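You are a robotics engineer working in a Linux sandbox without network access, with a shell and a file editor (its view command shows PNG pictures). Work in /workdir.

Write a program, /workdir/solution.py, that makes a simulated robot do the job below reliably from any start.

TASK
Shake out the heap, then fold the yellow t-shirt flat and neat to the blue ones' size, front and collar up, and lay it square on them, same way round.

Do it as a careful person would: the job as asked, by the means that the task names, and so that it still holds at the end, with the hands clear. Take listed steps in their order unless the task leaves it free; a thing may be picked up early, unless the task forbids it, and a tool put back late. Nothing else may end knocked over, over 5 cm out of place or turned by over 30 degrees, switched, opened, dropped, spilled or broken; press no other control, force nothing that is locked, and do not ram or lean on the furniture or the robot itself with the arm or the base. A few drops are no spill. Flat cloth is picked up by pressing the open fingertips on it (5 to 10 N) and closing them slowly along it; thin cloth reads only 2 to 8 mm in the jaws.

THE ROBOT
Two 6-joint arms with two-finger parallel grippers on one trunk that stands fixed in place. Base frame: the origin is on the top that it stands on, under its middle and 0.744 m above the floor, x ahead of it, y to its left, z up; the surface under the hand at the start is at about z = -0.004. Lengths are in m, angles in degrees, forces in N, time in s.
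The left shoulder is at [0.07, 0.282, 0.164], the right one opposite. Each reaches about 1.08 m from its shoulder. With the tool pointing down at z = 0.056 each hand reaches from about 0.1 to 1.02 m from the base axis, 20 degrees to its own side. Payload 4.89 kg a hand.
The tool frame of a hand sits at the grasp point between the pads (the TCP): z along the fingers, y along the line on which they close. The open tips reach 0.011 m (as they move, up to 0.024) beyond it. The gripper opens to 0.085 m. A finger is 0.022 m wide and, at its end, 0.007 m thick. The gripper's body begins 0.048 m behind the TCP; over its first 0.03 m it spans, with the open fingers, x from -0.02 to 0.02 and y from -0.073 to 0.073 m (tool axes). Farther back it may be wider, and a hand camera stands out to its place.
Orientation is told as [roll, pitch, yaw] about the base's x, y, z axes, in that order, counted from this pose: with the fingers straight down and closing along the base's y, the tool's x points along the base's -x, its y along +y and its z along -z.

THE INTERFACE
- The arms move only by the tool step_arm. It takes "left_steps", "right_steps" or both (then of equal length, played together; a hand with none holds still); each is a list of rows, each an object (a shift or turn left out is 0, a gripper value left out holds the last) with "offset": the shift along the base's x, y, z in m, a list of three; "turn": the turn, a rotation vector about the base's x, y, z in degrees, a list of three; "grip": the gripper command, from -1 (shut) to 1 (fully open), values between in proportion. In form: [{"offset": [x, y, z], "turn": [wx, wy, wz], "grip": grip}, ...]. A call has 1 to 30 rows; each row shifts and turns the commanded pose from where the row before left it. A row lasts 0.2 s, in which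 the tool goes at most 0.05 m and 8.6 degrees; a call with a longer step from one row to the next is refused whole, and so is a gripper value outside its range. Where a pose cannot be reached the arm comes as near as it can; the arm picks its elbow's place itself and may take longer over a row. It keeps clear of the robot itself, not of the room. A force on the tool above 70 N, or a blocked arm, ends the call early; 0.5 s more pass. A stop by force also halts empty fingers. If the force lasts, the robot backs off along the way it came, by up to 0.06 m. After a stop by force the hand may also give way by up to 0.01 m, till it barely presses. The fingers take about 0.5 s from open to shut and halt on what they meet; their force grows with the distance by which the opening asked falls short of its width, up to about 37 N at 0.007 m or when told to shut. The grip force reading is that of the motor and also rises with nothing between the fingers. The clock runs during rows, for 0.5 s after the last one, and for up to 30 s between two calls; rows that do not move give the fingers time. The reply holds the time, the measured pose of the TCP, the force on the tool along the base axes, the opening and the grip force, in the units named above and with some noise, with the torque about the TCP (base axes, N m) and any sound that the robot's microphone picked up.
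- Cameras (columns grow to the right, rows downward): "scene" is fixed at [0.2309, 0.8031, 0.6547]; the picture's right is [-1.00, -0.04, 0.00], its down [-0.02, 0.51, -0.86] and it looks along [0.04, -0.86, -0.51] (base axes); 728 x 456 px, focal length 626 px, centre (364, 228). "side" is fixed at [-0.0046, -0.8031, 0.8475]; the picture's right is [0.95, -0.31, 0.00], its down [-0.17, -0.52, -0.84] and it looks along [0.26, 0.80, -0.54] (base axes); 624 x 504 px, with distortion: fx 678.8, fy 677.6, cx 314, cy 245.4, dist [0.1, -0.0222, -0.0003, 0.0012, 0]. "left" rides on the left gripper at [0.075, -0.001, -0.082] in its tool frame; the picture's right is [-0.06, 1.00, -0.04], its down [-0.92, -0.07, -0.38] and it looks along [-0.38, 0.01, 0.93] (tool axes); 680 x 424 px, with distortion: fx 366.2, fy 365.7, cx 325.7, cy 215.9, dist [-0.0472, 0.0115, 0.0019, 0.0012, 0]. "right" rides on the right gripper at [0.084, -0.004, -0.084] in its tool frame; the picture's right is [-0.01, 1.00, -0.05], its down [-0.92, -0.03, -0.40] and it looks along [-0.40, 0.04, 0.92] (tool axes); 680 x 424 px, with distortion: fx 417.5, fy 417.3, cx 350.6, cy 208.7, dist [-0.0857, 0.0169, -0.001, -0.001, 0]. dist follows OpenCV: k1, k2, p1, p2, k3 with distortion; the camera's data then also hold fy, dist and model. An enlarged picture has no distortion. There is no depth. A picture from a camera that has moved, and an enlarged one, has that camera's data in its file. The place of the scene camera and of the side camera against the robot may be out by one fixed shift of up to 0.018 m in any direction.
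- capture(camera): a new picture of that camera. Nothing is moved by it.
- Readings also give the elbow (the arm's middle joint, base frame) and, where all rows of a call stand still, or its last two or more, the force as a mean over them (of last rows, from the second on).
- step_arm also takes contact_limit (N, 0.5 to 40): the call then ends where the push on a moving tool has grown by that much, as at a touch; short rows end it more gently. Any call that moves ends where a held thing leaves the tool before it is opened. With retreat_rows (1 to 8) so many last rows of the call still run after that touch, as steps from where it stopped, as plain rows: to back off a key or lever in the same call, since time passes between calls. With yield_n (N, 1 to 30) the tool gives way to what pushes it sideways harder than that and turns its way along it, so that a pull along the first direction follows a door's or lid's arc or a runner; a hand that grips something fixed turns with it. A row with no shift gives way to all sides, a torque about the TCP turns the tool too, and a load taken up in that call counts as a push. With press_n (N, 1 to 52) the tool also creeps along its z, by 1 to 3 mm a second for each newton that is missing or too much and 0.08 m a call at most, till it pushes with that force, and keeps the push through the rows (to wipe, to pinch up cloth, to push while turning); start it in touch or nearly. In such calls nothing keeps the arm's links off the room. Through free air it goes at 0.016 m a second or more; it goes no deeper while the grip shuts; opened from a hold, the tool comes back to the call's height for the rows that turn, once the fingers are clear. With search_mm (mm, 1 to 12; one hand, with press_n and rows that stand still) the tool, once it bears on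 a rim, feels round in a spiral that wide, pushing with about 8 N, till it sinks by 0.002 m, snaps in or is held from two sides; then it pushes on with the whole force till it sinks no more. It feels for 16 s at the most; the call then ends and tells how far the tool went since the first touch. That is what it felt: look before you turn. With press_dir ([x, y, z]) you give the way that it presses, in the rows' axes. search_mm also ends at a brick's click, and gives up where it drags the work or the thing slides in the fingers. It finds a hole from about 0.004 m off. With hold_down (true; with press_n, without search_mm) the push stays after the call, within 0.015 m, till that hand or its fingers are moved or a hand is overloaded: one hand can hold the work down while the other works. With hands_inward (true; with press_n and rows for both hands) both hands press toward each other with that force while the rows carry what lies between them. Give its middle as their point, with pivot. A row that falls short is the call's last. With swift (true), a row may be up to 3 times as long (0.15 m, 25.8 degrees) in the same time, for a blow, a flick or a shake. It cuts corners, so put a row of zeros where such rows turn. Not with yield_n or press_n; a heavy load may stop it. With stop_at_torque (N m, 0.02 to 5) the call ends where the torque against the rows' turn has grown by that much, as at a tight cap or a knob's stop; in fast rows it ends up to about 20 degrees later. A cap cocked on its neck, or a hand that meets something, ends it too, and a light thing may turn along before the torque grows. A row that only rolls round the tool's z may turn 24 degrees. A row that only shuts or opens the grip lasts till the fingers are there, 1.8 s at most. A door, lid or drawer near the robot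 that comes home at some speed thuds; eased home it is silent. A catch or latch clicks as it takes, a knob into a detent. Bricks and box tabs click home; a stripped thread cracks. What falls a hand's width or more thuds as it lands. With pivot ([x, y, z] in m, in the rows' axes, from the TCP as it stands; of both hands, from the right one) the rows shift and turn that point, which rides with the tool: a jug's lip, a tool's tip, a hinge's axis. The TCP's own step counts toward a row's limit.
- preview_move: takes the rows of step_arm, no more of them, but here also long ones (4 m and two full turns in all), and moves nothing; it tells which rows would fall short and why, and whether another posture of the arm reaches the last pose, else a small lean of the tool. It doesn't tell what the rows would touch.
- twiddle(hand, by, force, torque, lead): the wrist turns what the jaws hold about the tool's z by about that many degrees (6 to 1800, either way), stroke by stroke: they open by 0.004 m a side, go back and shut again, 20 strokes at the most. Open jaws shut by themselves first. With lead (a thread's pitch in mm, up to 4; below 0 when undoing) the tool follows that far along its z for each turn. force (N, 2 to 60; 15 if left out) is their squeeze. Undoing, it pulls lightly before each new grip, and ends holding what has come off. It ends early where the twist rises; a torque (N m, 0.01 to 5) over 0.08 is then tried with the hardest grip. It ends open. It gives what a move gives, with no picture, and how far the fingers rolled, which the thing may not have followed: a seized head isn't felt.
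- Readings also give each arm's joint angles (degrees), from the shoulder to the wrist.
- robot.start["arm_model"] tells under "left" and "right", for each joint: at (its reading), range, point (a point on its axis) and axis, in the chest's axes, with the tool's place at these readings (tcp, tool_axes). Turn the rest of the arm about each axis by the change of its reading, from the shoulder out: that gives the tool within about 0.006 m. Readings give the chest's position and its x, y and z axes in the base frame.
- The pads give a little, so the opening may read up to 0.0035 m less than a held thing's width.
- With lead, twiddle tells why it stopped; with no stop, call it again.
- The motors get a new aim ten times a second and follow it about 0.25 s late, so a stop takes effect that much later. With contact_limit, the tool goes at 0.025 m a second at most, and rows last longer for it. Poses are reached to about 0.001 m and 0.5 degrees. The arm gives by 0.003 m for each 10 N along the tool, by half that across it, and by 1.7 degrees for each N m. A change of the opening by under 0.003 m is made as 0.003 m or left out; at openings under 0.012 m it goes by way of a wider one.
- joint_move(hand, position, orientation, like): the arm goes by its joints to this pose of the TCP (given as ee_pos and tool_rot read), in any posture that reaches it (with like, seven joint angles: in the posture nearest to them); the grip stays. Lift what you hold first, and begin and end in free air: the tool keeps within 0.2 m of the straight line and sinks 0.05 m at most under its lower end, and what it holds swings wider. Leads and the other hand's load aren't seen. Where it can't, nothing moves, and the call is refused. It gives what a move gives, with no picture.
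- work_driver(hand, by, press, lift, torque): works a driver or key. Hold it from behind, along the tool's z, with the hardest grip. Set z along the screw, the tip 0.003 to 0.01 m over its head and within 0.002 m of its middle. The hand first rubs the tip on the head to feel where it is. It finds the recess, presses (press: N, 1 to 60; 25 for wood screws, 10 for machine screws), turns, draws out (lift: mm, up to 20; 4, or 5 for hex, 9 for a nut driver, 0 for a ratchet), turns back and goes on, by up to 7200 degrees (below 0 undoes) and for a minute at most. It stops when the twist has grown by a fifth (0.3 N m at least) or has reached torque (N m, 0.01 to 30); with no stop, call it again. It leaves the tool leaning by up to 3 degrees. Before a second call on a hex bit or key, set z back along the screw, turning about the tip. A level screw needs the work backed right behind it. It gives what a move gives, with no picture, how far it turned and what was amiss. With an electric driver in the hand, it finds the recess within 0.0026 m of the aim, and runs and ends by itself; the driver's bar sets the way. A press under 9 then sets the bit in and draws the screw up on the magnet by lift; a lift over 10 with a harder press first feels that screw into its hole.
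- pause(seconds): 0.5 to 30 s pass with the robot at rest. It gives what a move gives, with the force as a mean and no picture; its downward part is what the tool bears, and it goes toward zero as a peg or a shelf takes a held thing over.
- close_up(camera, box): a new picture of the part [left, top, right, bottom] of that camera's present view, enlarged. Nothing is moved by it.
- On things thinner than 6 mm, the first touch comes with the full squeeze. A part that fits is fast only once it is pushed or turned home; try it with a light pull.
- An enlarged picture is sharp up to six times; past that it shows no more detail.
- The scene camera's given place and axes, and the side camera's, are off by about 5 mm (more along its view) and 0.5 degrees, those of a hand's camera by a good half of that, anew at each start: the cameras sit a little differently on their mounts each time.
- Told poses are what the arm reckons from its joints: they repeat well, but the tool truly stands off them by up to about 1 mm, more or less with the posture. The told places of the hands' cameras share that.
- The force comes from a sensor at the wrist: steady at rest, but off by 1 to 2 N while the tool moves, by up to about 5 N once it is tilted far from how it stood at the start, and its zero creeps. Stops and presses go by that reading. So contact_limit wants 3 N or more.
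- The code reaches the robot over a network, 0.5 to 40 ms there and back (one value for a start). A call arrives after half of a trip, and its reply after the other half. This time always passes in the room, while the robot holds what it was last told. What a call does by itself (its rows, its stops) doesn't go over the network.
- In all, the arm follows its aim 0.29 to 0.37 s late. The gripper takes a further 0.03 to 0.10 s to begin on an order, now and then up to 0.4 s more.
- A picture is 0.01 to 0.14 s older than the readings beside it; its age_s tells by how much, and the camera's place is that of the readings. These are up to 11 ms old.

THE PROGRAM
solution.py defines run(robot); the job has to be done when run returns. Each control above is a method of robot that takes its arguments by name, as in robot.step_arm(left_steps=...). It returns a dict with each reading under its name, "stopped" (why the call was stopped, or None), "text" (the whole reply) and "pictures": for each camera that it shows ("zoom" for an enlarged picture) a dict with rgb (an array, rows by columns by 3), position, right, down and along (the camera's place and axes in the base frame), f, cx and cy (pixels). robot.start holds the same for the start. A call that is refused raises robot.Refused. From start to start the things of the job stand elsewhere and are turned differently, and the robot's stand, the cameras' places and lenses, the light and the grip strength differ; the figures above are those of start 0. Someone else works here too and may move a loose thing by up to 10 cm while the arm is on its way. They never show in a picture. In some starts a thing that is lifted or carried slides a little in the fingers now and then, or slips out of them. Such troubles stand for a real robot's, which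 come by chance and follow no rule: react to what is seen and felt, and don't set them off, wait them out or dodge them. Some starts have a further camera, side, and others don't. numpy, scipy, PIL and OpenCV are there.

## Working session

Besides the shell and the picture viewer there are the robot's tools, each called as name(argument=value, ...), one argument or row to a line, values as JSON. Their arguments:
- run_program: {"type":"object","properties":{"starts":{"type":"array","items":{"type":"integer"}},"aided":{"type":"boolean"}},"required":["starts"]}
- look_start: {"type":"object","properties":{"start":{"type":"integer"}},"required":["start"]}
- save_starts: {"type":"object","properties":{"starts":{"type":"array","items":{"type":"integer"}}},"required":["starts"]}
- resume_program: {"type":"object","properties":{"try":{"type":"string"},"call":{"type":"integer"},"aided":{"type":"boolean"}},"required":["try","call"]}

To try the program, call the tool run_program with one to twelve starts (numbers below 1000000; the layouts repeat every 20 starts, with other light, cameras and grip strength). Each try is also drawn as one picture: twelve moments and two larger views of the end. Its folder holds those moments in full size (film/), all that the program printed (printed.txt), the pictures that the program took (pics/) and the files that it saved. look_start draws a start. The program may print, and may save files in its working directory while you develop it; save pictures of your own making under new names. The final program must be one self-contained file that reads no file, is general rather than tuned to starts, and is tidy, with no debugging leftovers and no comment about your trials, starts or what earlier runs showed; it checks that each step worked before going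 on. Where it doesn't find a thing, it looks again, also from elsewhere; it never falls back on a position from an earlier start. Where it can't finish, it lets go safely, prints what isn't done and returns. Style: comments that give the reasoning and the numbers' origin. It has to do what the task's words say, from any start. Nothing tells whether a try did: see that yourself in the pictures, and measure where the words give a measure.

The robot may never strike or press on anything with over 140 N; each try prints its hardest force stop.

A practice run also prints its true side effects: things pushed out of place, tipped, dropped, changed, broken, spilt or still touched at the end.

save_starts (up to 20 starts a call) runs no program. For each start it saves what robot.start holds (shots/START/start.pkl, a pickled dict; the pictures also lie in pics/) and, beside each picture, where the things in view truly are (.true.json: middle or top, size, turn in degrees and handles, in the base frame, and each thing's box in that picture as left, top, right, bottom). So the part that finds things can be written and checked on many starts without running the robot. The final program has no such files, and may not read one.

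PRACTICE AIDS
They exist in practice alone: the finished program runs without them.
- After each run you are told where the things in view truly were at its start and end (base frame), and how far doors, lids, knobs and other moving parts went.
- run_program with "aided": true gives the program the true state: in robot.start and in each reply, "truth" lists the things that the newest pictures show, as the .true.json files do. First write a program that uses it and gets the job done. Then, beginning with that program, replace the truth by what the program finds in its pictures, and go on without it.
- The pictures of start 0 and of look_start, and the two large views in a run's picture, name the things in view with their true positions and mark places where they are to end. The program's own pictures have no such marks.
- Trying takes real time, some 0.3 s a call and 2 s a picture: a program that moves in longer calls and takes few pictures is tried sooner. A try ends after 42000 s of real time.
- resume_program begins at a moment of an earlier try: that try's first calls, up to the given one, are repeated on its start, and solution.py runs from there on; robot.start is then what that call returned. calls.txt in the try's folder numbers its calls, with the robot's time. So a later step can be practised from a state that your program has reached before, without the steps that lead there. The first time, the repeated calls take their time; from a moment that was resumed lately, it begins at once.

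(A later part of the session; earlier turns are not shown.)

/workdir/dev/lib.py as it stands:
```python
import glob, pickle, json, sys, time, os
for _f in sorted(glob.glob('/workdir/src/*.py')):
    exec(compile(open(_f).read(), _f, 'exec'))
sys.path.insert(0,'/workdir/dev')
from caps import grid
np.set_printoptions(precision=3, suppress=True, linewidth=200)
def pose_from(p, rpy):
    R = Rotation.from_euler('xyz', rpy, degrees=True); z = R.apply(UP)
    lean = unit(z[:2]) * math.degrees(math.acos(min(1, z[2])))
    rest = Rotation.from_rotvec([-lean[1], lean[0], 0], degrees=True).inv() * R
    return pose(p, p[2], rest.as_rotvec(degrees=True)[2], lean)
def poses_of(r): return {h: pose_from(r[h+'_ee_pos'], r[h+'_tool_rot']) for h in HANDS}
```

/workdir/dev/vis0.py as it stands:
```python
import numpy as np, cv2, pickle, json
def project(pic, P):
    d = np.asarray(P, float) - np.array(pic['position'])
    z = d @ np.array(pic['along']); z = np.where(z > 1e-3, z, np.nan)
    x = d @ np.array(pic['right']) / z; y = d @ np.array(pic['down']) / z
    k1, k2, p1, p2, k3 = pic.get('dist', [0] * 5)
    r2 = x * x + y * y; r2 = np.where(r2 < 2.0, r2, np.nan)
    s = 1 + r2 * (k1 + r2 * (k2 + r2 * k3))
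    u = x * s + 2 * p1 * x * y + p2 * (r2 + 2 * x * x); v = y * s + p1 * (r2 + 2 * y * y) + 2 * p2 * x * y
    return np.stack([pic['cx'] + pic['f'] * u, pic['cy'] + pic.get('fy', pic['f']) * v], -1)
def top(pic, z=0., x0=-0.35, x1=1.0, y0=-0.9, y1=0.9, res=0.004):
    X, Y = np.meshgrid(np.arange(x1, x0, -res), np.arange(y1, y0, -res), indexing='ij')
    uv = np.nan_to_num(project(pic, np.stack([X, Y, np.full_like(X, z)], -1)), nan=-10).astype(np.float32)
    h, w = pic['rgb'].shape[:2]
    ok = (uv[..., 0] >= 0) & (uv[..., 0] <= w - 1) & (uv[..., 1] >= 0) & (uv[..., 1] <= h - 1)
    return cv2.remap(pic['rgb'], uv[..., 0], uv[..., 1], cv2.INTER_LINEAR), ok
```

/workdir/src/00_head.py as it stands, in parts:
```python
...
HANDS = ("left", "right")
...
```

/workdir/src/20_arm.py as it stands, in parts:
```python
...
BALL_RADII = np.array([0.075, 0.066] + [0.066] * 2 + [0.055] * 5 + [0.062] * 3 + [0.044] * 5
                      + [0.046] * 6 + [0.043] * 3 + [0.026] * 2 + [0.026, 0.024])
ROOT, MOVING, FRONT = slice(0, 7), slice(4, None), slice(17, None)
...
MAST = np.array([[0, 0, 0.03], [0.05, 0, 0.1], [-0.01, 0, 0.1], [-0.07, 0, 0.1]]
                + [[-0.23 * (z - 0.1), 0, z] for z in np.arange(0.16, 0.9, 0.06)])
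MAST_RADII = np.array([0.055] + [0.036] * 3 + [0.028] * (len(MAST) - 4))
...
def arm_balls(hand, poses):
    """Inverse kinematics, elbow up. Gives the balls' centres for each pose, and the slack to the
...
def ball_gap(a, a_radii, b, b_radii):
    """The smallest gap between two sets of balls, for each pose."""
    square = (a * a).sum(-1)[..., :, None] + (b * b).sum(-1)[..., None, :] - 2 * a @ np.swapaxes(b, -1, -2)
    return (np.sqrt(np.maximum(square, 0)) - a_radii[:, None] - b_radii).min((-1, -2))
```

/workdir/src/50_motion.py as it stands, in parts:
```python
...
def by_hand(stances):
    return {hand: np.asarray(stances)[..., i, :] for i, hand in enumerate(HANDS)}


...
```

```bash
cd /workdir && cat > dev/t4.py <<'EOF'
exec(open('/workdir/dev/lib.py').read())
d=pickle.load(open('runs/006_start2/prev.pkl','rb'))
print(len(d))
for s,p,r in d[:8]:
    print(len(p), {k:v for k,v in r.items()})
EOF
python3 dev/t4.py; cat runs/006_start2/log.txt | cut -c1-260; cat runs/006_start2/printed.txt | tail -5
```

```text
120
25 {'stopped': None, 'text': 'every row is in reach', 'every row is in reach': '', 'truth': [{'name': 'yellow t-shirt', 'centre': [0.254, -0.08, 0.028], 'corners': [[0.342, -0.172, 0.0], [0.329, -0.007, 0.003], [0.144, -0.021, 0.017], [0.17, -0.117, 0.072]], 'top_z': 0.098, 'own_corners': [[0.224, -0.097, 0.006], [0.251, -0.099, -0.001], [0.326, -0.156, -0.001], [0.21, 0.014, -0.001]], 'lies_open': 0.21, 'neck': [0.294, -0.056, 0.0]}, {'name': 'folded blue t-shirt', 'centre': [0.467, -0.372, 0.028], 'corners': [[0.493, -0.498, 0.033], [0.591, -0.341, 0.035], [0.406, -0.254, 0.03], [0.332, -0.372, 0.03]], 'top_z': 0.038}, {'name': 'folded blue t-shirt', 'centre': [0.465, -0.364, 0.008], 'corners': [[0.485, -0.491, 0.014], [0.59, -0.338, 0.015], [0.41, -0.244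, 0.011], [0.331, -0.358, 0.01]], 'top_z': 0.018}]}
9 {'stopped': None, 'text': 'every row is in reach', 'every row is in reach': '', 'truth': [{'name': 'yellow t-shirt', 'centre': [0.254, -0.08, 0.028], 'corners': [[0.342, -0.172, 0.0], [0.329, -0.007, 0.003], [0.144, -0.021, 0.017], [0.17, -0.117, 0.072]], 'top_z': 0.098, 'own_corners': [[0.224, -0.097, 0.006], [0.251, -0.099, -0.001], [0.326, -0.156, -0.001], [0.21, 0.014, -0.001]], 'lies_open': 0.21, 'neck': [0.294, -0.056, 0.0]}, {'name': 'folded blue t-shirt', 'centre': [0.467, -0.372, 0.028], 'corners': [[0.493, -0.498, 0.033], [0.591, -0.341, 0.035], [0.406, -0.254, 0.03], [0.332, -0.372, 0.03]], 'top_z': 0.038}, {'name': 'folded blue t-shirt', 'centre': [0.465, -0.364, 0.008], 'corners': [[0.485, -0.491, 0.014], [0.59, -0.338, 0.015], [0.41, -0.244, 0.011], [0.331, -0.358, 0.01]], 'top_z': 0.018}]}
22 {'stopped': None, 'text': 'every row is in reach', 'every row is in reach': '', 'truth': [{'name': 'yellow t-shirt', 'centre': [0.254, -0.08, 0.028], 'corners': [[0.342, -0.172, 0.0], [0.329, -0.007, 0.003], [0.144, -0.021, 0.017], [0.17, -0.117, 0.072]], 'top_z': 0.098, 'own_corners': [[0.224, -0.097, 0.006], [0.251, -0.099, -0.001], [0.326, -0.156, -0.001], [0.21, 0.014, -0.001]], 'lies_open': 0.21, 'neck': [0.294, -0.056, 0.0]}, {'name': 'folded blue t-shirt', 'centre': [0.467, -0.372, 0.028], 'corners': [[0.493, -0.498, 0.033], [0.591, -0.341, 0.035], [0.406, -0.254, 0.03], [0.332, -0.372, 0.03]], 'top_z': 0.038}, {'name': 'folded blue t-shirt', 'centre': [0.465, -0.364, 0.008], 'corners': [[0.485, -0.491, 0.014], [0.59, -0.338, 0.015], [0.41, -0.244, 0.011], [0.331, -0.358, 0.01]], 'top_z': 0.018}]}
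12 {'stopped': None, 'text': 'every row is in reach', 'every row is in reach': '', 'truth': [{'name': 'yellow t-shirt', 'centre': [0.254, -0.08, 0.028], 'corners': [[0.342, -0.172, 0.0], [0.329, -0.007, 0.003], [0.144, -0.021, 0.017], [0.17, -0.117, 0.072]], 'top_z': 0.098, 'own_corners': [[0.224, -0.097, 0.006], [0.251, -0.099, -0.001], [0.326, -0.156, -0.001], [0.21, 0.014, -0.001]], 'lies_open': 0.21, 'neck': [0.294, -0.056, 0.0]}, {'name': 'folded blue t-shirt', 'centre': [0.467, -0.372, 0.028], 'corners': [[0.493, -0.498, 0.033], [0.591, -0.341, 0.035], [0.406, -0.254, 0.03], [0.332, -0.372, 0.03]], 'top_z': 0.038}, {'name': 'folded blue t-shirt', 'centre': [0.465, -0.364, 0.008], 'corners': [[0.485, -0.491, 0.014], [0.59, -0.338, 0.015], [0.41, -0.244, 0.011], [0.331, -0.358, 0.01]], 'top_z': 0.018}]}
20 {'stopped': None, 'text': 'left hand would fall short: row 18, 19 (row 18: the arm would meet the other arm; short by 0.01 m and 6.0 degrees; another posture of the arm reaches the last pose)\nright hand would fall short: row 18, 19 (row 18: the arm would meet the other arm; short by 0.009 m and 0.0 degrees; no clear posture reaches the last pose from here)', 'left hand would fall short': 'row 18, 19 (row 18: the arm would meet the other arm; short by 0.01 m and 6.0 degrees; another posture of the arm reaches the last pose)', 'right hand would fall short': 'row 18, 19 (row 18: the arm would meet the other arm; short by 0.009 m and 0.0 degrees; no clear posture reaches the last pose from here)', 'truth': [{'name': 'yellow t-shirt', 'centre': [0.254, -0.08, 0.028], 'corners': [[0.342, -0.172, 0.0], [0.329, -0.007, 0.003], [0.144, -0.021, 0.017], [0.17, -0.117, 0.072]], 'top_z': 0.098, 'own_corners': [[0.224, -0.097, 0.006], [0.251, -0.099, -0.001], [0.326, -0.156, -0.001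], [0.21, 0.014, -0.001]], 'lies_open': 0.21, 'neck': [0.294, -0.056, 0.0]}, {'name': 'folded blue t-shirt', 'centre': [0.467, -0.372, 0.028], 'corners': [[0.493, -0.498, 0.033], [0.591, -0.341, 0.035], [0.406, -0.254, 0.03], [0.332, -0.372, 0.03]], 'top_z': 0.038}, {'name': 'folded blue t-shirt', 'centre': [0.465, -0.364, 0.008], 'corners': [[0.485, -0.491, 0.014], [0.59, -0.338, 0.015], [0.41, -0.244, 0.011], [0.331, -0.358, 0.01]], 'top_z': 0.018}]}
16 {'stopped': None, 'text': 'every row is in reach', 'every row is in reach': '', 'truth': [{'name': 'yellow t-shirt', 'centre': [0.254, -0.08, 0.028], 'corners': [[0.342, -0.172, 0.0], [0.329, -0.007, 0.003], [0.144, -0.021, 0.017], [0.17, -0.117, 0.072]], 'top_z': 0.098, 'own_corners': [[0.224, -0.097, 0.006], [0.251, -0.099, -0.001], [0.326, -0.156, -0.001], [0.21, 0.014, -0.001]], 'lies_open': 0.21, 'neck': [0.294, -0.056, 0.0]}, {'name': 'folded blue t-shirt', 'centre': [0.467, -0.372, 0.028], 'corners': [[0.493, -0.498, 0.033], [0.591, -0.341, 0.035], [0.406, -0.254, 0.03], [0.332, -0.372, 0.03]], 'top_z': 0.038}, {'name': 'folded blue t-shirt', 'centre': [0.465, -0.364, 0.008], 'corners': [[0.485, -0.491, 0.014], [0.59, -0.338, 0.015], [0.41, -0.244, 0.011], [0.331, -0.358, 0.01]], 'top_z': 0.018}]}
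14 {'stopped': None, 'text': 'every row is in reach', 'every row is in reach': '', 'truth': [{'name': 'yellow t-shirt', 'centre': [0.254, -0.08, 0.028], 'corners': [[0.342, -0.172, 0.0], [0.329, -0.007, 0.003], [0.144, -0.021, 0.017], [0.17, -0.117, 0.072]], 'top_z': 0.098, 'own_corners': [[0.224, -0.097, 0.006], [0.251, -0.099, -0.001], [0.326, -0.156, -0.001], [0.21, 0.014, -0.001]], 'lies_open': 0.21, 'neck': [0.294, -0.056, 0.0]}, {'name': 'folded blue t-shirt', 'centre': [0.467, -0.372, 0.028], 'corners': [[0.493, -0.498, 0.033], [0.591, -0.341, 0.035], [0.406, -0.254, 0.03], [0.332, -0.372, 0.03]], 'top_z': 0.038}, {'name': 'folded blue t-shirt', 'centre': [0.465, -0.364, 0.008], 'corners': [[0.485, -0.491, 0.014], [0.59, -0.338, 0.015], [0.41, -0.244, 0.011], [0.331, -0.358, 0.01]], 'top_z': 0.018}]}
19 {'stopped': None, 'text': "right hand would fall short: row 18, 19 (row 18: the arm would meet the robot's body; short by 0.011 m and 0.0 degrees; no clear posture reaches the last pose from here; it does with the tool turned by [-15.0, -2.0, 1.0] degrees about the base axes)", 'right hand would fall short': "row 18, 19 (row 18: the arm would meet the robot's body; short by 0.011 m and 0.0 degrees; no clear posture reaches the last pose from here; it does with the tool turned by [-15.0, -2.0, 1.0] degrees about the base axes)", 'truth': [{'name': 'yellow t-shirt', 'centre': [0.254, -0.08, 0.028], 'corners': [[0.342, -0.172, 0.0], [0.329, -0.007, 0.003], [0.144, -0.021, 0.017], [0.17, -0.117, 0.072]], 'top_z': 0.098, 'own_corners': [[0.224, -0.097, 0.006], [0.251, -0.099, -0.001], [0.326, -0.156, -0.001], [0.21, 0.014, -0.001]], 'lies_open': 0.21, 'neck': [0.294, -0.056, 0.0]}, {'name': 'folded blue t-shirt', 'centre': [0.467, -0.372, 0.028], 'corners': [[0.493, -0.498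, 0.033], [0.591, -0.341, 0.035], [0.406, -0.254, 0.03], [0.332, -0.372, 0.03]], 'top_z': 0.038}, {'name': 'folded blue t-shirt', 'centre': [0.465, -0.364, 0.008], 'corners': [[0.485, -0.491, 0.014], [0.59, -0.338, 0.015], [0.41, -0.244, 0.011], [0.331, -0.358, 0.01]], 'top_z': 0.018}]}
[    0    0.0 #0] route 2
[    2    1.9 #1]   4r swift=True l:[0.4736,0.3086,0.5159] F[-0.3,0.8,-1.0] o85.3 r:[0.526,-0.2815,0.5217] F[-1.2,-1.2,0.2] o85.3
[    2    1.9 #2]   cap left survey [[0.224, -0.097, 0.006], [0.251, -0.099, -0.001], [0.326, -0.156, -0.001], [0.21, 0.014, -0.001]] [0.294, -0.056, 0.0] 0.21 0.098
[    3    1.9 #3]   cap right survey [[0.224, -0.097, 0.006], [0.251, -0.099, -0.001], [0.326, -0.156, -0.001], [0.21, 0.014, -0.001]] [0.294, -0.056, 0.0] 0.21 0.098
[    3    1.9 #3] route 2
[    5    4.4 #4]   4r swift=True l:[0.1613,0.2079,0.5954] F[1.2,0.6,-0.6] o85.3 r:[0.1938,-0.1812,0.6023] F[-0.7,-1.3,-0.8] o85.3
[    5    4.4 #5]   cap left survey [[0.224, -0.097, 0.006], [0.251, -0.099, -0.001], [0.326, -0.156, -0.001], [0.21, 0.014, -0.001]] [0.294, -0.056, 0.0] 0.21 0.098
[    6    4.4 #6]   cap right survey [[0.224, -0.097, 0.006], [0.251, -0.099, -0.001], [0.326, -0.156, -0.001], [0.21, 0.014, -0.001]] [0.294, -0.056, 0.0] 0.21 0.098
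[    6    4.4 #6] route 2
[    8    6.9 #7]   4r swift=True l:[0.4544,0.4576,0.5161] F[0.5,0.9,-0.1] o85.3 r:[0.487,0.0192,0.4413] F[-0.5,-2.1,-0.5] o85.3
[    9    6.9 #8]   cap left survey [[0.224, -0.097, 0.006], [0.251, -0.099, -0.001], [0.326, -0.156, -0.001], [0.21, 0.014, -0.001]] [0.294, -0.056, 0.0] 0.21 0.098
[   10    6.9 #9]   cap right survey [[0.224, -0.097, 0.006], [0.251, -0.099, -0.001], [0.326, -0.156, -0.001], [0.21, 0.014, -0.001]] [0.294, -0.056, 0.0] 0.21 0.098
[   10    6.9 #9] route 3
[   12   10.0 #10]   7r swift=True l:[0.35,0.2004,0.1506] F[0.5,-0.7,0.2] o85.3 r:[0.38,-0.0998,0.1498] F[-0.3,-0.5,0.2] o85.3
[   19   10.0 #70] route 3
[   21   13.3 #71]   5r swift=True l:[0.3301,0.2002,0.4001] F[0.6,-0.6,-0.2] o85.3 r:[0.38,-0.1002,0.3996] F[0.0,0.0,-0.1] o85.3
[   28   13.3 #131] done 120
```

```bash
cd /workdir && cat > dev/t4.py <<'EOF'
exec(open('/workdir/dev/lib.py').read())
import re, collections
def parts(path):
    out={}
    B={}
    for h,P in by_hand(path).items():
        b,sl=arm_balls(h,P); B[h]=b
        out[h+'_slack']=sl
        out[h+'_mast']=ball_gap(b[:,MOVING],BALL_RADII[MOVING],MAST,MAST_RADII)
        out[h+'_self']=ball_gap(b[:,FRONT],BALL_RADII[FRONT],b[:,ROOT],BALL_RADII[ROOT])
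    out['between']=ball_gap(B['left'],BALL_RADII,B['right'],BALL_RADII)
    return out,B
fails=collections.defaultdict(list); oks=collections.defaultdict(list)
for f in glob.glob('runs/006*/prev.pkl'):
    for s,p,r in pickle.load(open(f,'rb')):
        G,B=parts(p)
        ms=re.findall(r'(left|right) hand would fall short: row [\d, ]+.*?\(row (\d+): ([^;]+);',r['text'])
        n=len(p)
        if ms:
            h,k,why=min(ms,key=lambda m:int(m[1])); k=int(k); n=k
            fails[why].append((h,k,{a:v[k] for a,v in G.items()},p[k],{hh:B[hh][k] for hh in HANDS},f))
        elif 'every row' not in r['text']: print(r['text'])
        if n>0:
            for a,v in G.items(): oks[a.split('_')[-1]].append(v[:n].min())
for a,v in oks.items(): print('ok',a,np.percentile(v,[0,1,2,5,10,20]))
for why,L in fails.items():
    print(why,len(L))
    if 'other' in why:
        v=np.array([l[2]['between'] for l in L]); print(np.percentile(v,[0,10,50,80,90,95,98,100]))
        for l in sorted(L,key=lambda l:-l[2]['between'])[:12]:
            D=np.linalg.norm(l[4]['left'][:,None]-l[4]['right'][None],axis=-1)-BALL_RADII[:,None]-BALL_RADII
            print('   ',round(D.min(),3),np.unravel_index(D.argmin(),D.shape))
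    else:
        v=np.array([[l[2][l[0]+'_'+k] for k in ('slack','mast','self')] for l in L]); print(np.percentile(v.min(1),[0,10,50,80,90,95,98,100]))
        for i in np.argsort(-v.min(1))[:14]:
            l=L[i]; b=l[4][l[0]]
            D=np.linalg.norm(b[:,None]-MAST[None],axis=-1)-BALL_RADII[:,None]-MAST_RADII
            E=np.linalg.norm(b[FRONT][:,None]-b[ROOT][None],axis=-1)-BALL_RADII[FRONT][:,None]-BALL_RADII[ROOT]
            print('   ',v[i],l[0],l[3][HANDS.index(l[0])],[int(x) for x in np.unravel_index(D.argmin(),D.shape)],[int(x) for x in np.unravel_index(E.argmin(),E.shape)])
EOF
python3 dev/t4.py
```

```text
Traceback (most recent call last):
  File "/workdir/dev/t4.py", line 21, in <module>
    fails[why].append((h,k,{a:v[k] for a,v in G.items()},p[k],{hh:B[hh][k] for hh in HANDS},f))
                              ~^^^
IndexError: index 17 is out of bounds for axis 0 with size 17
```

```bash
cd /workdir && sed -i 's/k=int(k); n=k/k=int(k)-1; n=k/' dev/t4.py && python3 dev/t4.py
```

```text
ok slack [-0.036 -0.034 -0.028 -0.019 -0.009  0.012]
ok mast [-0.037 -0.009  0.002  0.02   0.059  0.14 ]
ok self [-0.003  0.013  0.026  0.041  0.104  0.174]
ok between [-0.035 -0.025 -0.019 -0.01  -0.001  0.016]
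the arm would meet the robot's body 159
[-0.039 -0.03  -0.007  0.005  0.019  0.027  0.03   0.038]
    [0.063 0.228 0.038] left [   0.134    0.281    0.185 -102.003   11.455  -14.41 ] [3, 2] [9, 3]
    [0.113 0.113 0.034] left [ 0.242  0.287  0.188 72.051 26.41  34.721] [9, 10] [10, 3]
    [0.042 0.032 0.031] right [ 0.248 -0.429  0.124 57.427  5.468  5.524] [9, 9] [10, 2]
    [0.054 0.141 0.03 ] left [  0.01    0.272   0.174  24.061  -8.665 -14.101] [21, 8] [10, 2]
    [0.065 0.087 0.029] left [  0.254   0.36    0.094 -56.8    10.94    6.972] [9, 10] [9, 3]
    [0.031 0.117 0.028] left [ 0.214  0.322  0.177 50.781  8.12   6.435] [9, 9] [10, 2]
    [0.033 0.169 0.027] right [ 0.186 -0.324  0.046 59.534 22.777  4.403] [9, 10] [10, 3]
    [0.06  0.038 0.027] right [  0.298  -0.42    0.141  49.25   -4.414 -16.971] [9, 9] [10, 3]
    [0.058 0.028 0.027] left [ 0.308  0.374  0.152 86.452 -6.5   24.905] [9, 9] [10, 3]
    [0.048 0.129 0.027] left [  0.233   0.345   0.141 -40.487   7.527  -0.232] [9, 9] [9, 3]
    [0.072 0.1   0.026] left [  0.244   0.33    0.137 -52.49   12.815   9.99 ] [9, 10] [9, 3]
    [0.025 0.137 0.026] left [  0.243   0.364   0.132 -86.983  -1.385  -6.061] [9, 9] [9, 2]
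    [0.044 0.082 0.024] left [  0.213   0.353   0.18  -21.114  13.282   4.396] [9, 9] [9, 3]
    [0.042 0.134 0.023] right [ 0.21  -0.328  0.173 35.705 11.125 -2.992] [9, 9] [10, 3]
joint 6 at its end (1 is at the shoulder) 50
[-0.04  -0.037 -0.029 -0.026 -0.024 -0.023 -0.023 -0.021]
    [-0.021  0.152  0.113] right [  0.238  -0.532   0.143 119.777  17.769 -10.201] [10, 10] [9, 3]
    [-0.023  0.146  0.141] left [-0.137  0.201  0.132 64.007 -9.466  0.878] [26, 3] [2, 5]
    [-0.023  0.125  0.452] right [   0.295    0.057    0.631 -110.965  -30.308   19.906] [9, 10] [9, 6]
    [-0.023  0.033  0.254] left [  0.178  -0.081   0.076 104.044 -20.357 -12.188] [19, 6] [2, 6]
    [-0.024  0.139  0.276] right [   0.141   -0.053    0.327 -133.886   18.503   -3.709] [26, 7] [2, 6]
    [-0.024  0.204  0.234] right [   0.36    -0.291    0.194 -177.545   23.052    1.361] [3, 1] [2, 6]
    [-0.024  0.139  0.246] right [   0.18     0.023    0.222 -123.74     5.205   -3.756] [26, 5] [2, 6]
    [-0.025  0.188  0.276] right [   0.223   -0.052    0.249 -131.932   10.612   11.339] [26, 1] [2, 6]
    [-0.025  0.074  0.108] left [   0.338    0.39     0.155 -150.082   -8.216    2.724] [9, 10] [12, 3]
    [-0.026  0.162  0.11 ] left [  0.095   0.218   0.228 130.928  -7.585  -0.36 ] [27, 6] [10, 3]
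    [-0.026  0.31   0.315] left [  0.157   0.774   0.374 -94.002  14.559  14.645] [0, 0] [12, 6]
    [-0.026  0.075  0.18 ] left [  0.197   0.538   0.358 -90.471   0.064  -1.544] [11, 8] [9, 2]
    [-0.026  0.208  0.205] right [   0.349   -0.251    0.176 -167.858    9.954    7.087] [3, 1] [2, 6]
    [-0.027  0.224  0.266] left [  0.342   0.177   0.304 150.806  -2.419 -12.932] [3, 2] [2, 6]
the arm would meet the other arm 109
[-0.032 -0.025 -0.009  0.001  0.007  0.013  0.018  0.029]
    0.029 (np.int64(26), np.int64(9))
    0.019 (np.int64(8), np.int64(21))
    0.019 (np.int64(19), np.int64(9))
    0.017 (np.int64(3), np.int64(28))
    0.015 (np.int64(3), np.int64(27))
    0.013 (np.int64(27), np.int64(21))
    0.013 (np.int64(26), np.int64(19))
    0.012 (np.int64(26), np.int64(9))
    0.011 (np.int64(19), np.int64(27))
    0.008 (np.int64(17), np.int64(28))
    0.008 (np.int64(29), np.int64(17))
    0.007 (np.int64(26), np.int64(21))
the arm can't take that pose from this posture 46
[-0.039 -0.036 -0.036 -0.036 -0.036 -0.036 -0.036 -0.036]
    [-0.036  0.166  0.107] left [ 0.114  0.301  0.322 87.214 -6.022  0.71 ] [6, 5] [10, 4]
    [-0.036  0.123  0.022] right [  0.184  -0.283   0.212   4.781 -19.07   -7.659] [7, 3] [9, 3]
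    [-0.036  0.149  0.118] left [  0.166   0.263   0.318 -17.799 -15.601   8.312] [6, 5] [10, 3]
    [-0.036  0.16   0.235] right [ 0.075 -0.276  0.562 51.146  2.276 -4.017] [9, 10] [10, 6]
    [-0.036  0.112  0.067] left [  0.131   0.262   0.279 -28.465  -4.588  13.263] [7, 6] [10, 3]
    [-0.036  0.052  0.085] left [ 0.147  0.21   0.317 -4.058 -3.844 27.81 ] [9, 7] [10, 4]
    [-0.036  0.082  0.115] left [ 0.049  0.331  0.355 55.55  17.649 -3.66 ] [9, 8] [9, 5]
    [-0.036  0.206  0.188] right [  0.261  -0.436   0.489 -32.501 -19.475  -7.744] [11, 7] [10, 6]
    [-0.036  0.106  0.183] left [ 0.212  0.417  0.467 21.926 -6.909  3.303] [11, 7] [9, 6]
    [-0.036  0.076  0.312] right [  0.247  -0.521   0.599 -30.301 -14.308  27.448] [11, 8] [11, 6]
    [-0.036  0.006  0.106] right [  0.052  -0.239   0.389  18.416  21.5   -21.781] [9, 8] [9, 6]
    [-0.036  0.023  0.126] left [  0.243   0.281   0.351 -80.412 -26.658  13.11 ] [9, 7] [9, 3]
    [-0.036  0.015  0.154] left [  0.197   0.268   0.373  -7.37  -14.17   14.63 ] [9, 7] [11, 5]
    [-0.036  0.068  0.182] left [ 0.126  0.294  0.423 36.813 -0.501  4.298] [9, 8] [10, 5]
joint 3 at its end (1 is at the shoulder) 37
[-0.049 -0.042 -0.034 -0.03  -0.028 -0.027 -0.026 -0.026]
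    [-0.026  0.229  0.364] right [  0.288  -0.387   0.726 -54.68    9.744  12.444] [3, 1] [10, 6]
    [-0.027  0.205  0.349] right [   0.307   -0.183    0.67  -109.149   13.147   12.085] [3, 2] [9, 6]
    [-0.027  0.213  0.374] right [  0.465  -0.156   0.626 119.046  17.793 -13.108] [3, 1] [10, 6]
    [-0.027  0.199  0.474] right [  0.481  -0.052   0.694  79.677 -19.322  -1.852] [5, 6] [10, 6]
    [-0.028  0.213  0.437] right [  0.518  -0.19    0.699 -65.77  -10.794  -8.2  ] [3, 1] [9, 6]
    [-0.029  0.143  0.392] left [  0.322   0.047   0.625 -45.964 -11.027 -33.37 ] [9, 9] [9, 6]
    [-0.029  0.211  0.353] right [ 0.434 -0.164  0.582 58.74  38.38  -3.06 ] [3, 1] [10, 6]
    [-0.03   0.211  0.413] right [  0.273  -0.228   0.774  24.636 -18.079   6.442] [3, 2] [11, 6]
    [-0.03   0.133  0.497] right [  0.535   0.3     0.367 -67.559 -10.84   -5.522] [7, 6] [2, 6]
    [-0.03   0.209  0.376] right [  0.418  -0.136   0.648 -13.016  17.52  -12.02 ] [3, 1] [9, 6]
    [-0.03   0.206  0.375] right [ 0.575 -0.232  0.493 87.319 27.39  27.163] [3, 1] [10, 6]
    [-0.031  0.203  0.408] right [  0.533  -0.136   0.573 107.162   5.765  16.195] [3, 2] [10, 6]
    [-0.031  0.187  0.424] right [ 0.538  0.066  0.384 61.036 27.111  4.593] [5, 5] [11, 6]
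    [-0.031  0.202  0.383] left [  0.262   0.036   0.684 -75.73   28.025  16.227] [3, 2] [11, 6]
```

```bash
cd /workdir && ls runs/005_start45/ && tail -5 runs/005_start45/calls.txt | cut -c1-200 && python3 dev/caps.py 3 640 runs/005_start45/cap_*lay1.pkl runs/005_start45/cap_*lay2.pkl runs/005_start45/cap_*_scene_laid.pkl
```

```text
calls.txt
cap_001_left_survey.pkl
cap_002_right_survey.pkl
cap_003_left_top.pkl
cap_004_right_top.pkl
cap_005_left_down.pkl
cap_006_left_shut.pkl
cap_007_scene_hang.pkl
cap_008_side_hang.pkl
cap_009_right_line.pkl
cap_010_right_down.pkl
cap_011_right_shut.pkl
cap_012_scene_shaken.pkl
cap_013_side_shaken.pkl
cap_014_scene_laid.pkl
cap_015_side_laid.pkl
cap_016_left_lay1.pkl
cap_017_right_lay1.pkl
cap_018_left_down.pkl
cap_019_right_down.pkl
cap_020_left_shut.pkl
cap_021_right_shut.pkl
cap_022_scene_shaken.pkl
cap_023_side_shaken.pkl
cap_024_scene_laid.pkl
cap_025_side_laid.pkl
cap_026_left_lay2.pkl
cap_027_right_lay2.pkl
film
film.png
log.txt
pics
printed.txt
solution.py
53 67.6 s capture
54 70.3 s step_arm
55 72.9 s step_arm
56 73.0 s capture
57 73.0 s capture
```

View /workdir/my/m.png

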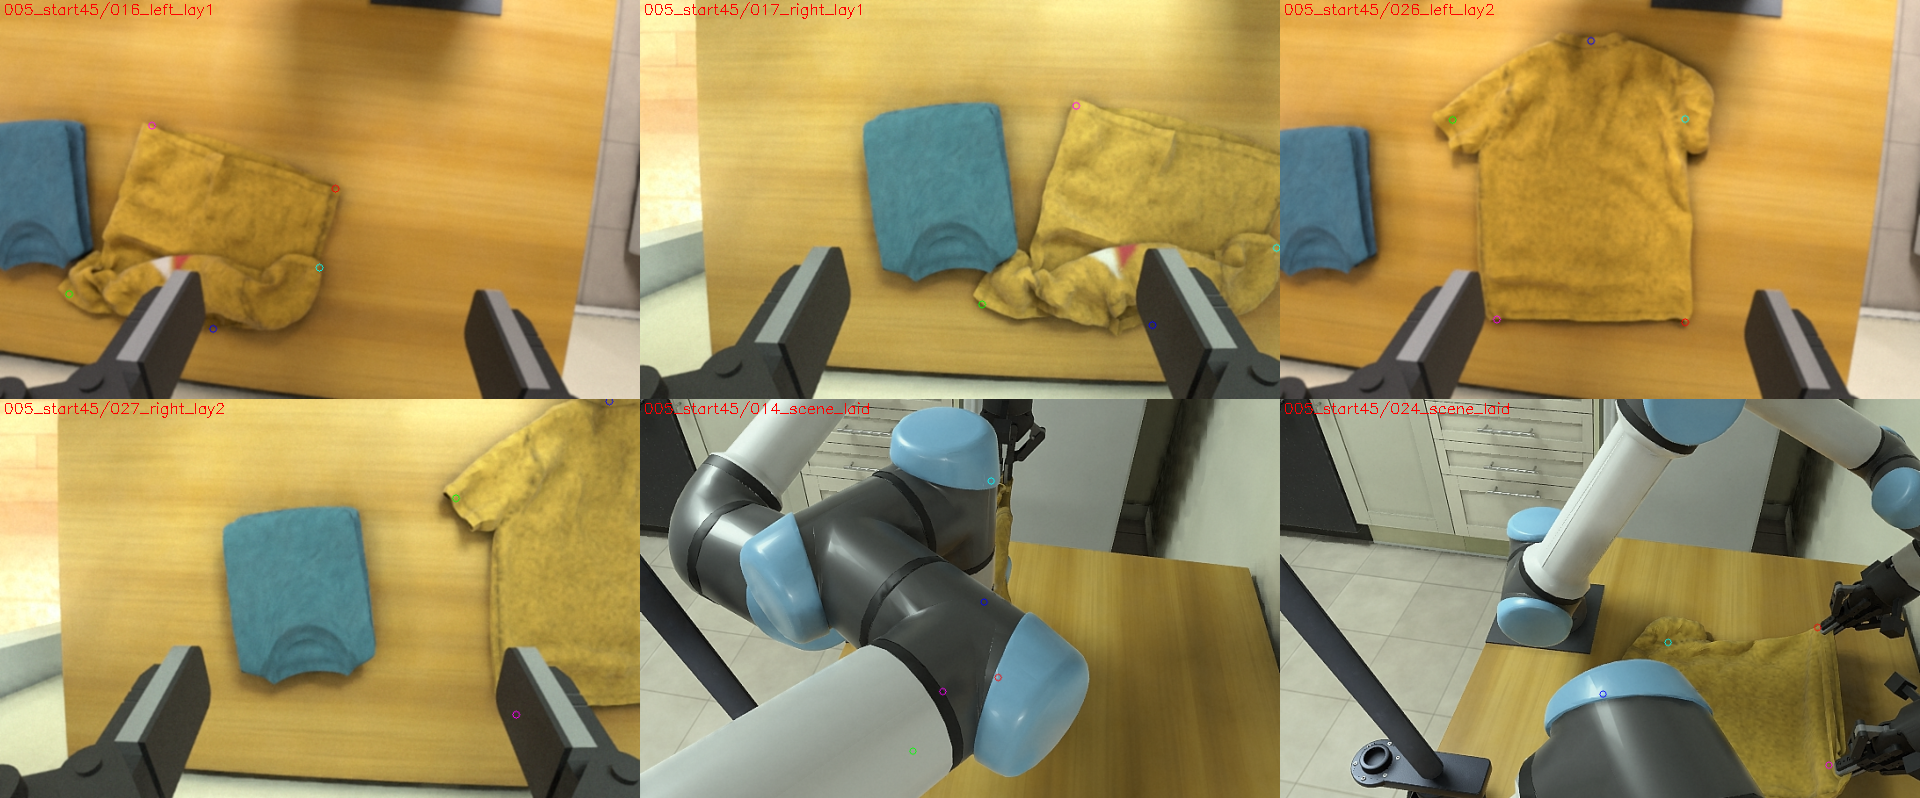

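```bash
cd /workdir && python3 dev/caps.py 3 640 runs/005_start45/cap_018* runs/005_start45/cap_020* runs/005_start45/cap_023* runs/005_start45/cap_019* runs/005_start45/cap_021* runs/005_start45/cap_025*; tail -32 runs/005_start45/log.txt | cut -c1-220
```

```text
the right forearm leant on something, up to 148 N
chest position: [0.0, -0.0, 0.1641]
chest axes: [[1.0, 0.0001, 0.0001], [-0.0001, 1.0, 0.0], [-0.0001, 0.0, 1.0]]
hardest press of base, trunk or arm so far: 405 N
stops so far: 4, the hardest at 81 N
stopped in row 4 (right hand): the arm was blocked (forearm on something outside); the commanded pose is now the measured one
[ 1175   70.3] RESYNC right [0.67      0.0975    0.0764981] [0.56665 0.10153 0.08565] time_s: 70.3
left_ee_pos: [0.594, 0.3818, 0.0823]
left_tool_rot: [31.6, 0.1, 90.0]
left_ft_force: [-1.0, 0.2, -1.8]
left_torque: [-0.05, 0.0, -0.02]
left_opening: 0.03
left_grasp_force: 0.1
left_joint angles: [-8.4, 31.0, 0.0, 87.7, 87.3, 94.3, 82.7]
left_elbow: [0.277, 0.4451, 0.528]
right_ee_pos: [0.5665, 0.1015, 0.0858]
right_tool_rot: [-31.5, 0.1, -89.9]
right_ft_force: [-0.5, -0.1, 0.5]
right_torque: [0.06, -0.13, -0.01]
right_opening: 0.0304
right_grasp_force: 0.1
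right_joint angles: [30.1, 52.6, 0.0, 49.6, 74.3, 74.8, 116.1]
right_elbow: [0.3488, -0.2451, 0.4221]
left joints allow a turn about the tool's z of: [250.0, -90.0]
right joints allow a turn about the tool's z of: [60.0, -290.0]
the right forearm leant on something, up to 148 N
chest position: [0.0, -0.0, 0.1641]
chest axes: [[1.0, 0.0001, 0.0001], [-0.0001, 1.0, 0.0], [-0.0001, 0.0, 1.0]]
hardest press of base, trunk or arm so far: 405 N
stops so far: 4, the hardest at 81 N
stopped in row 4 (right hand): the arm was blocked (forearm on something outside); the commanded pose is now the measured one
[ 1179   72.9] snap 27 lay2 ([[0.617, 0.402, 0.006], [0.632, 0.123, 0.012], [0.34, 0.037, -0.002], [0.32, 0.381, -0.002]], [0.214, 0.239, -0.001], 0.87, 0.031)
```

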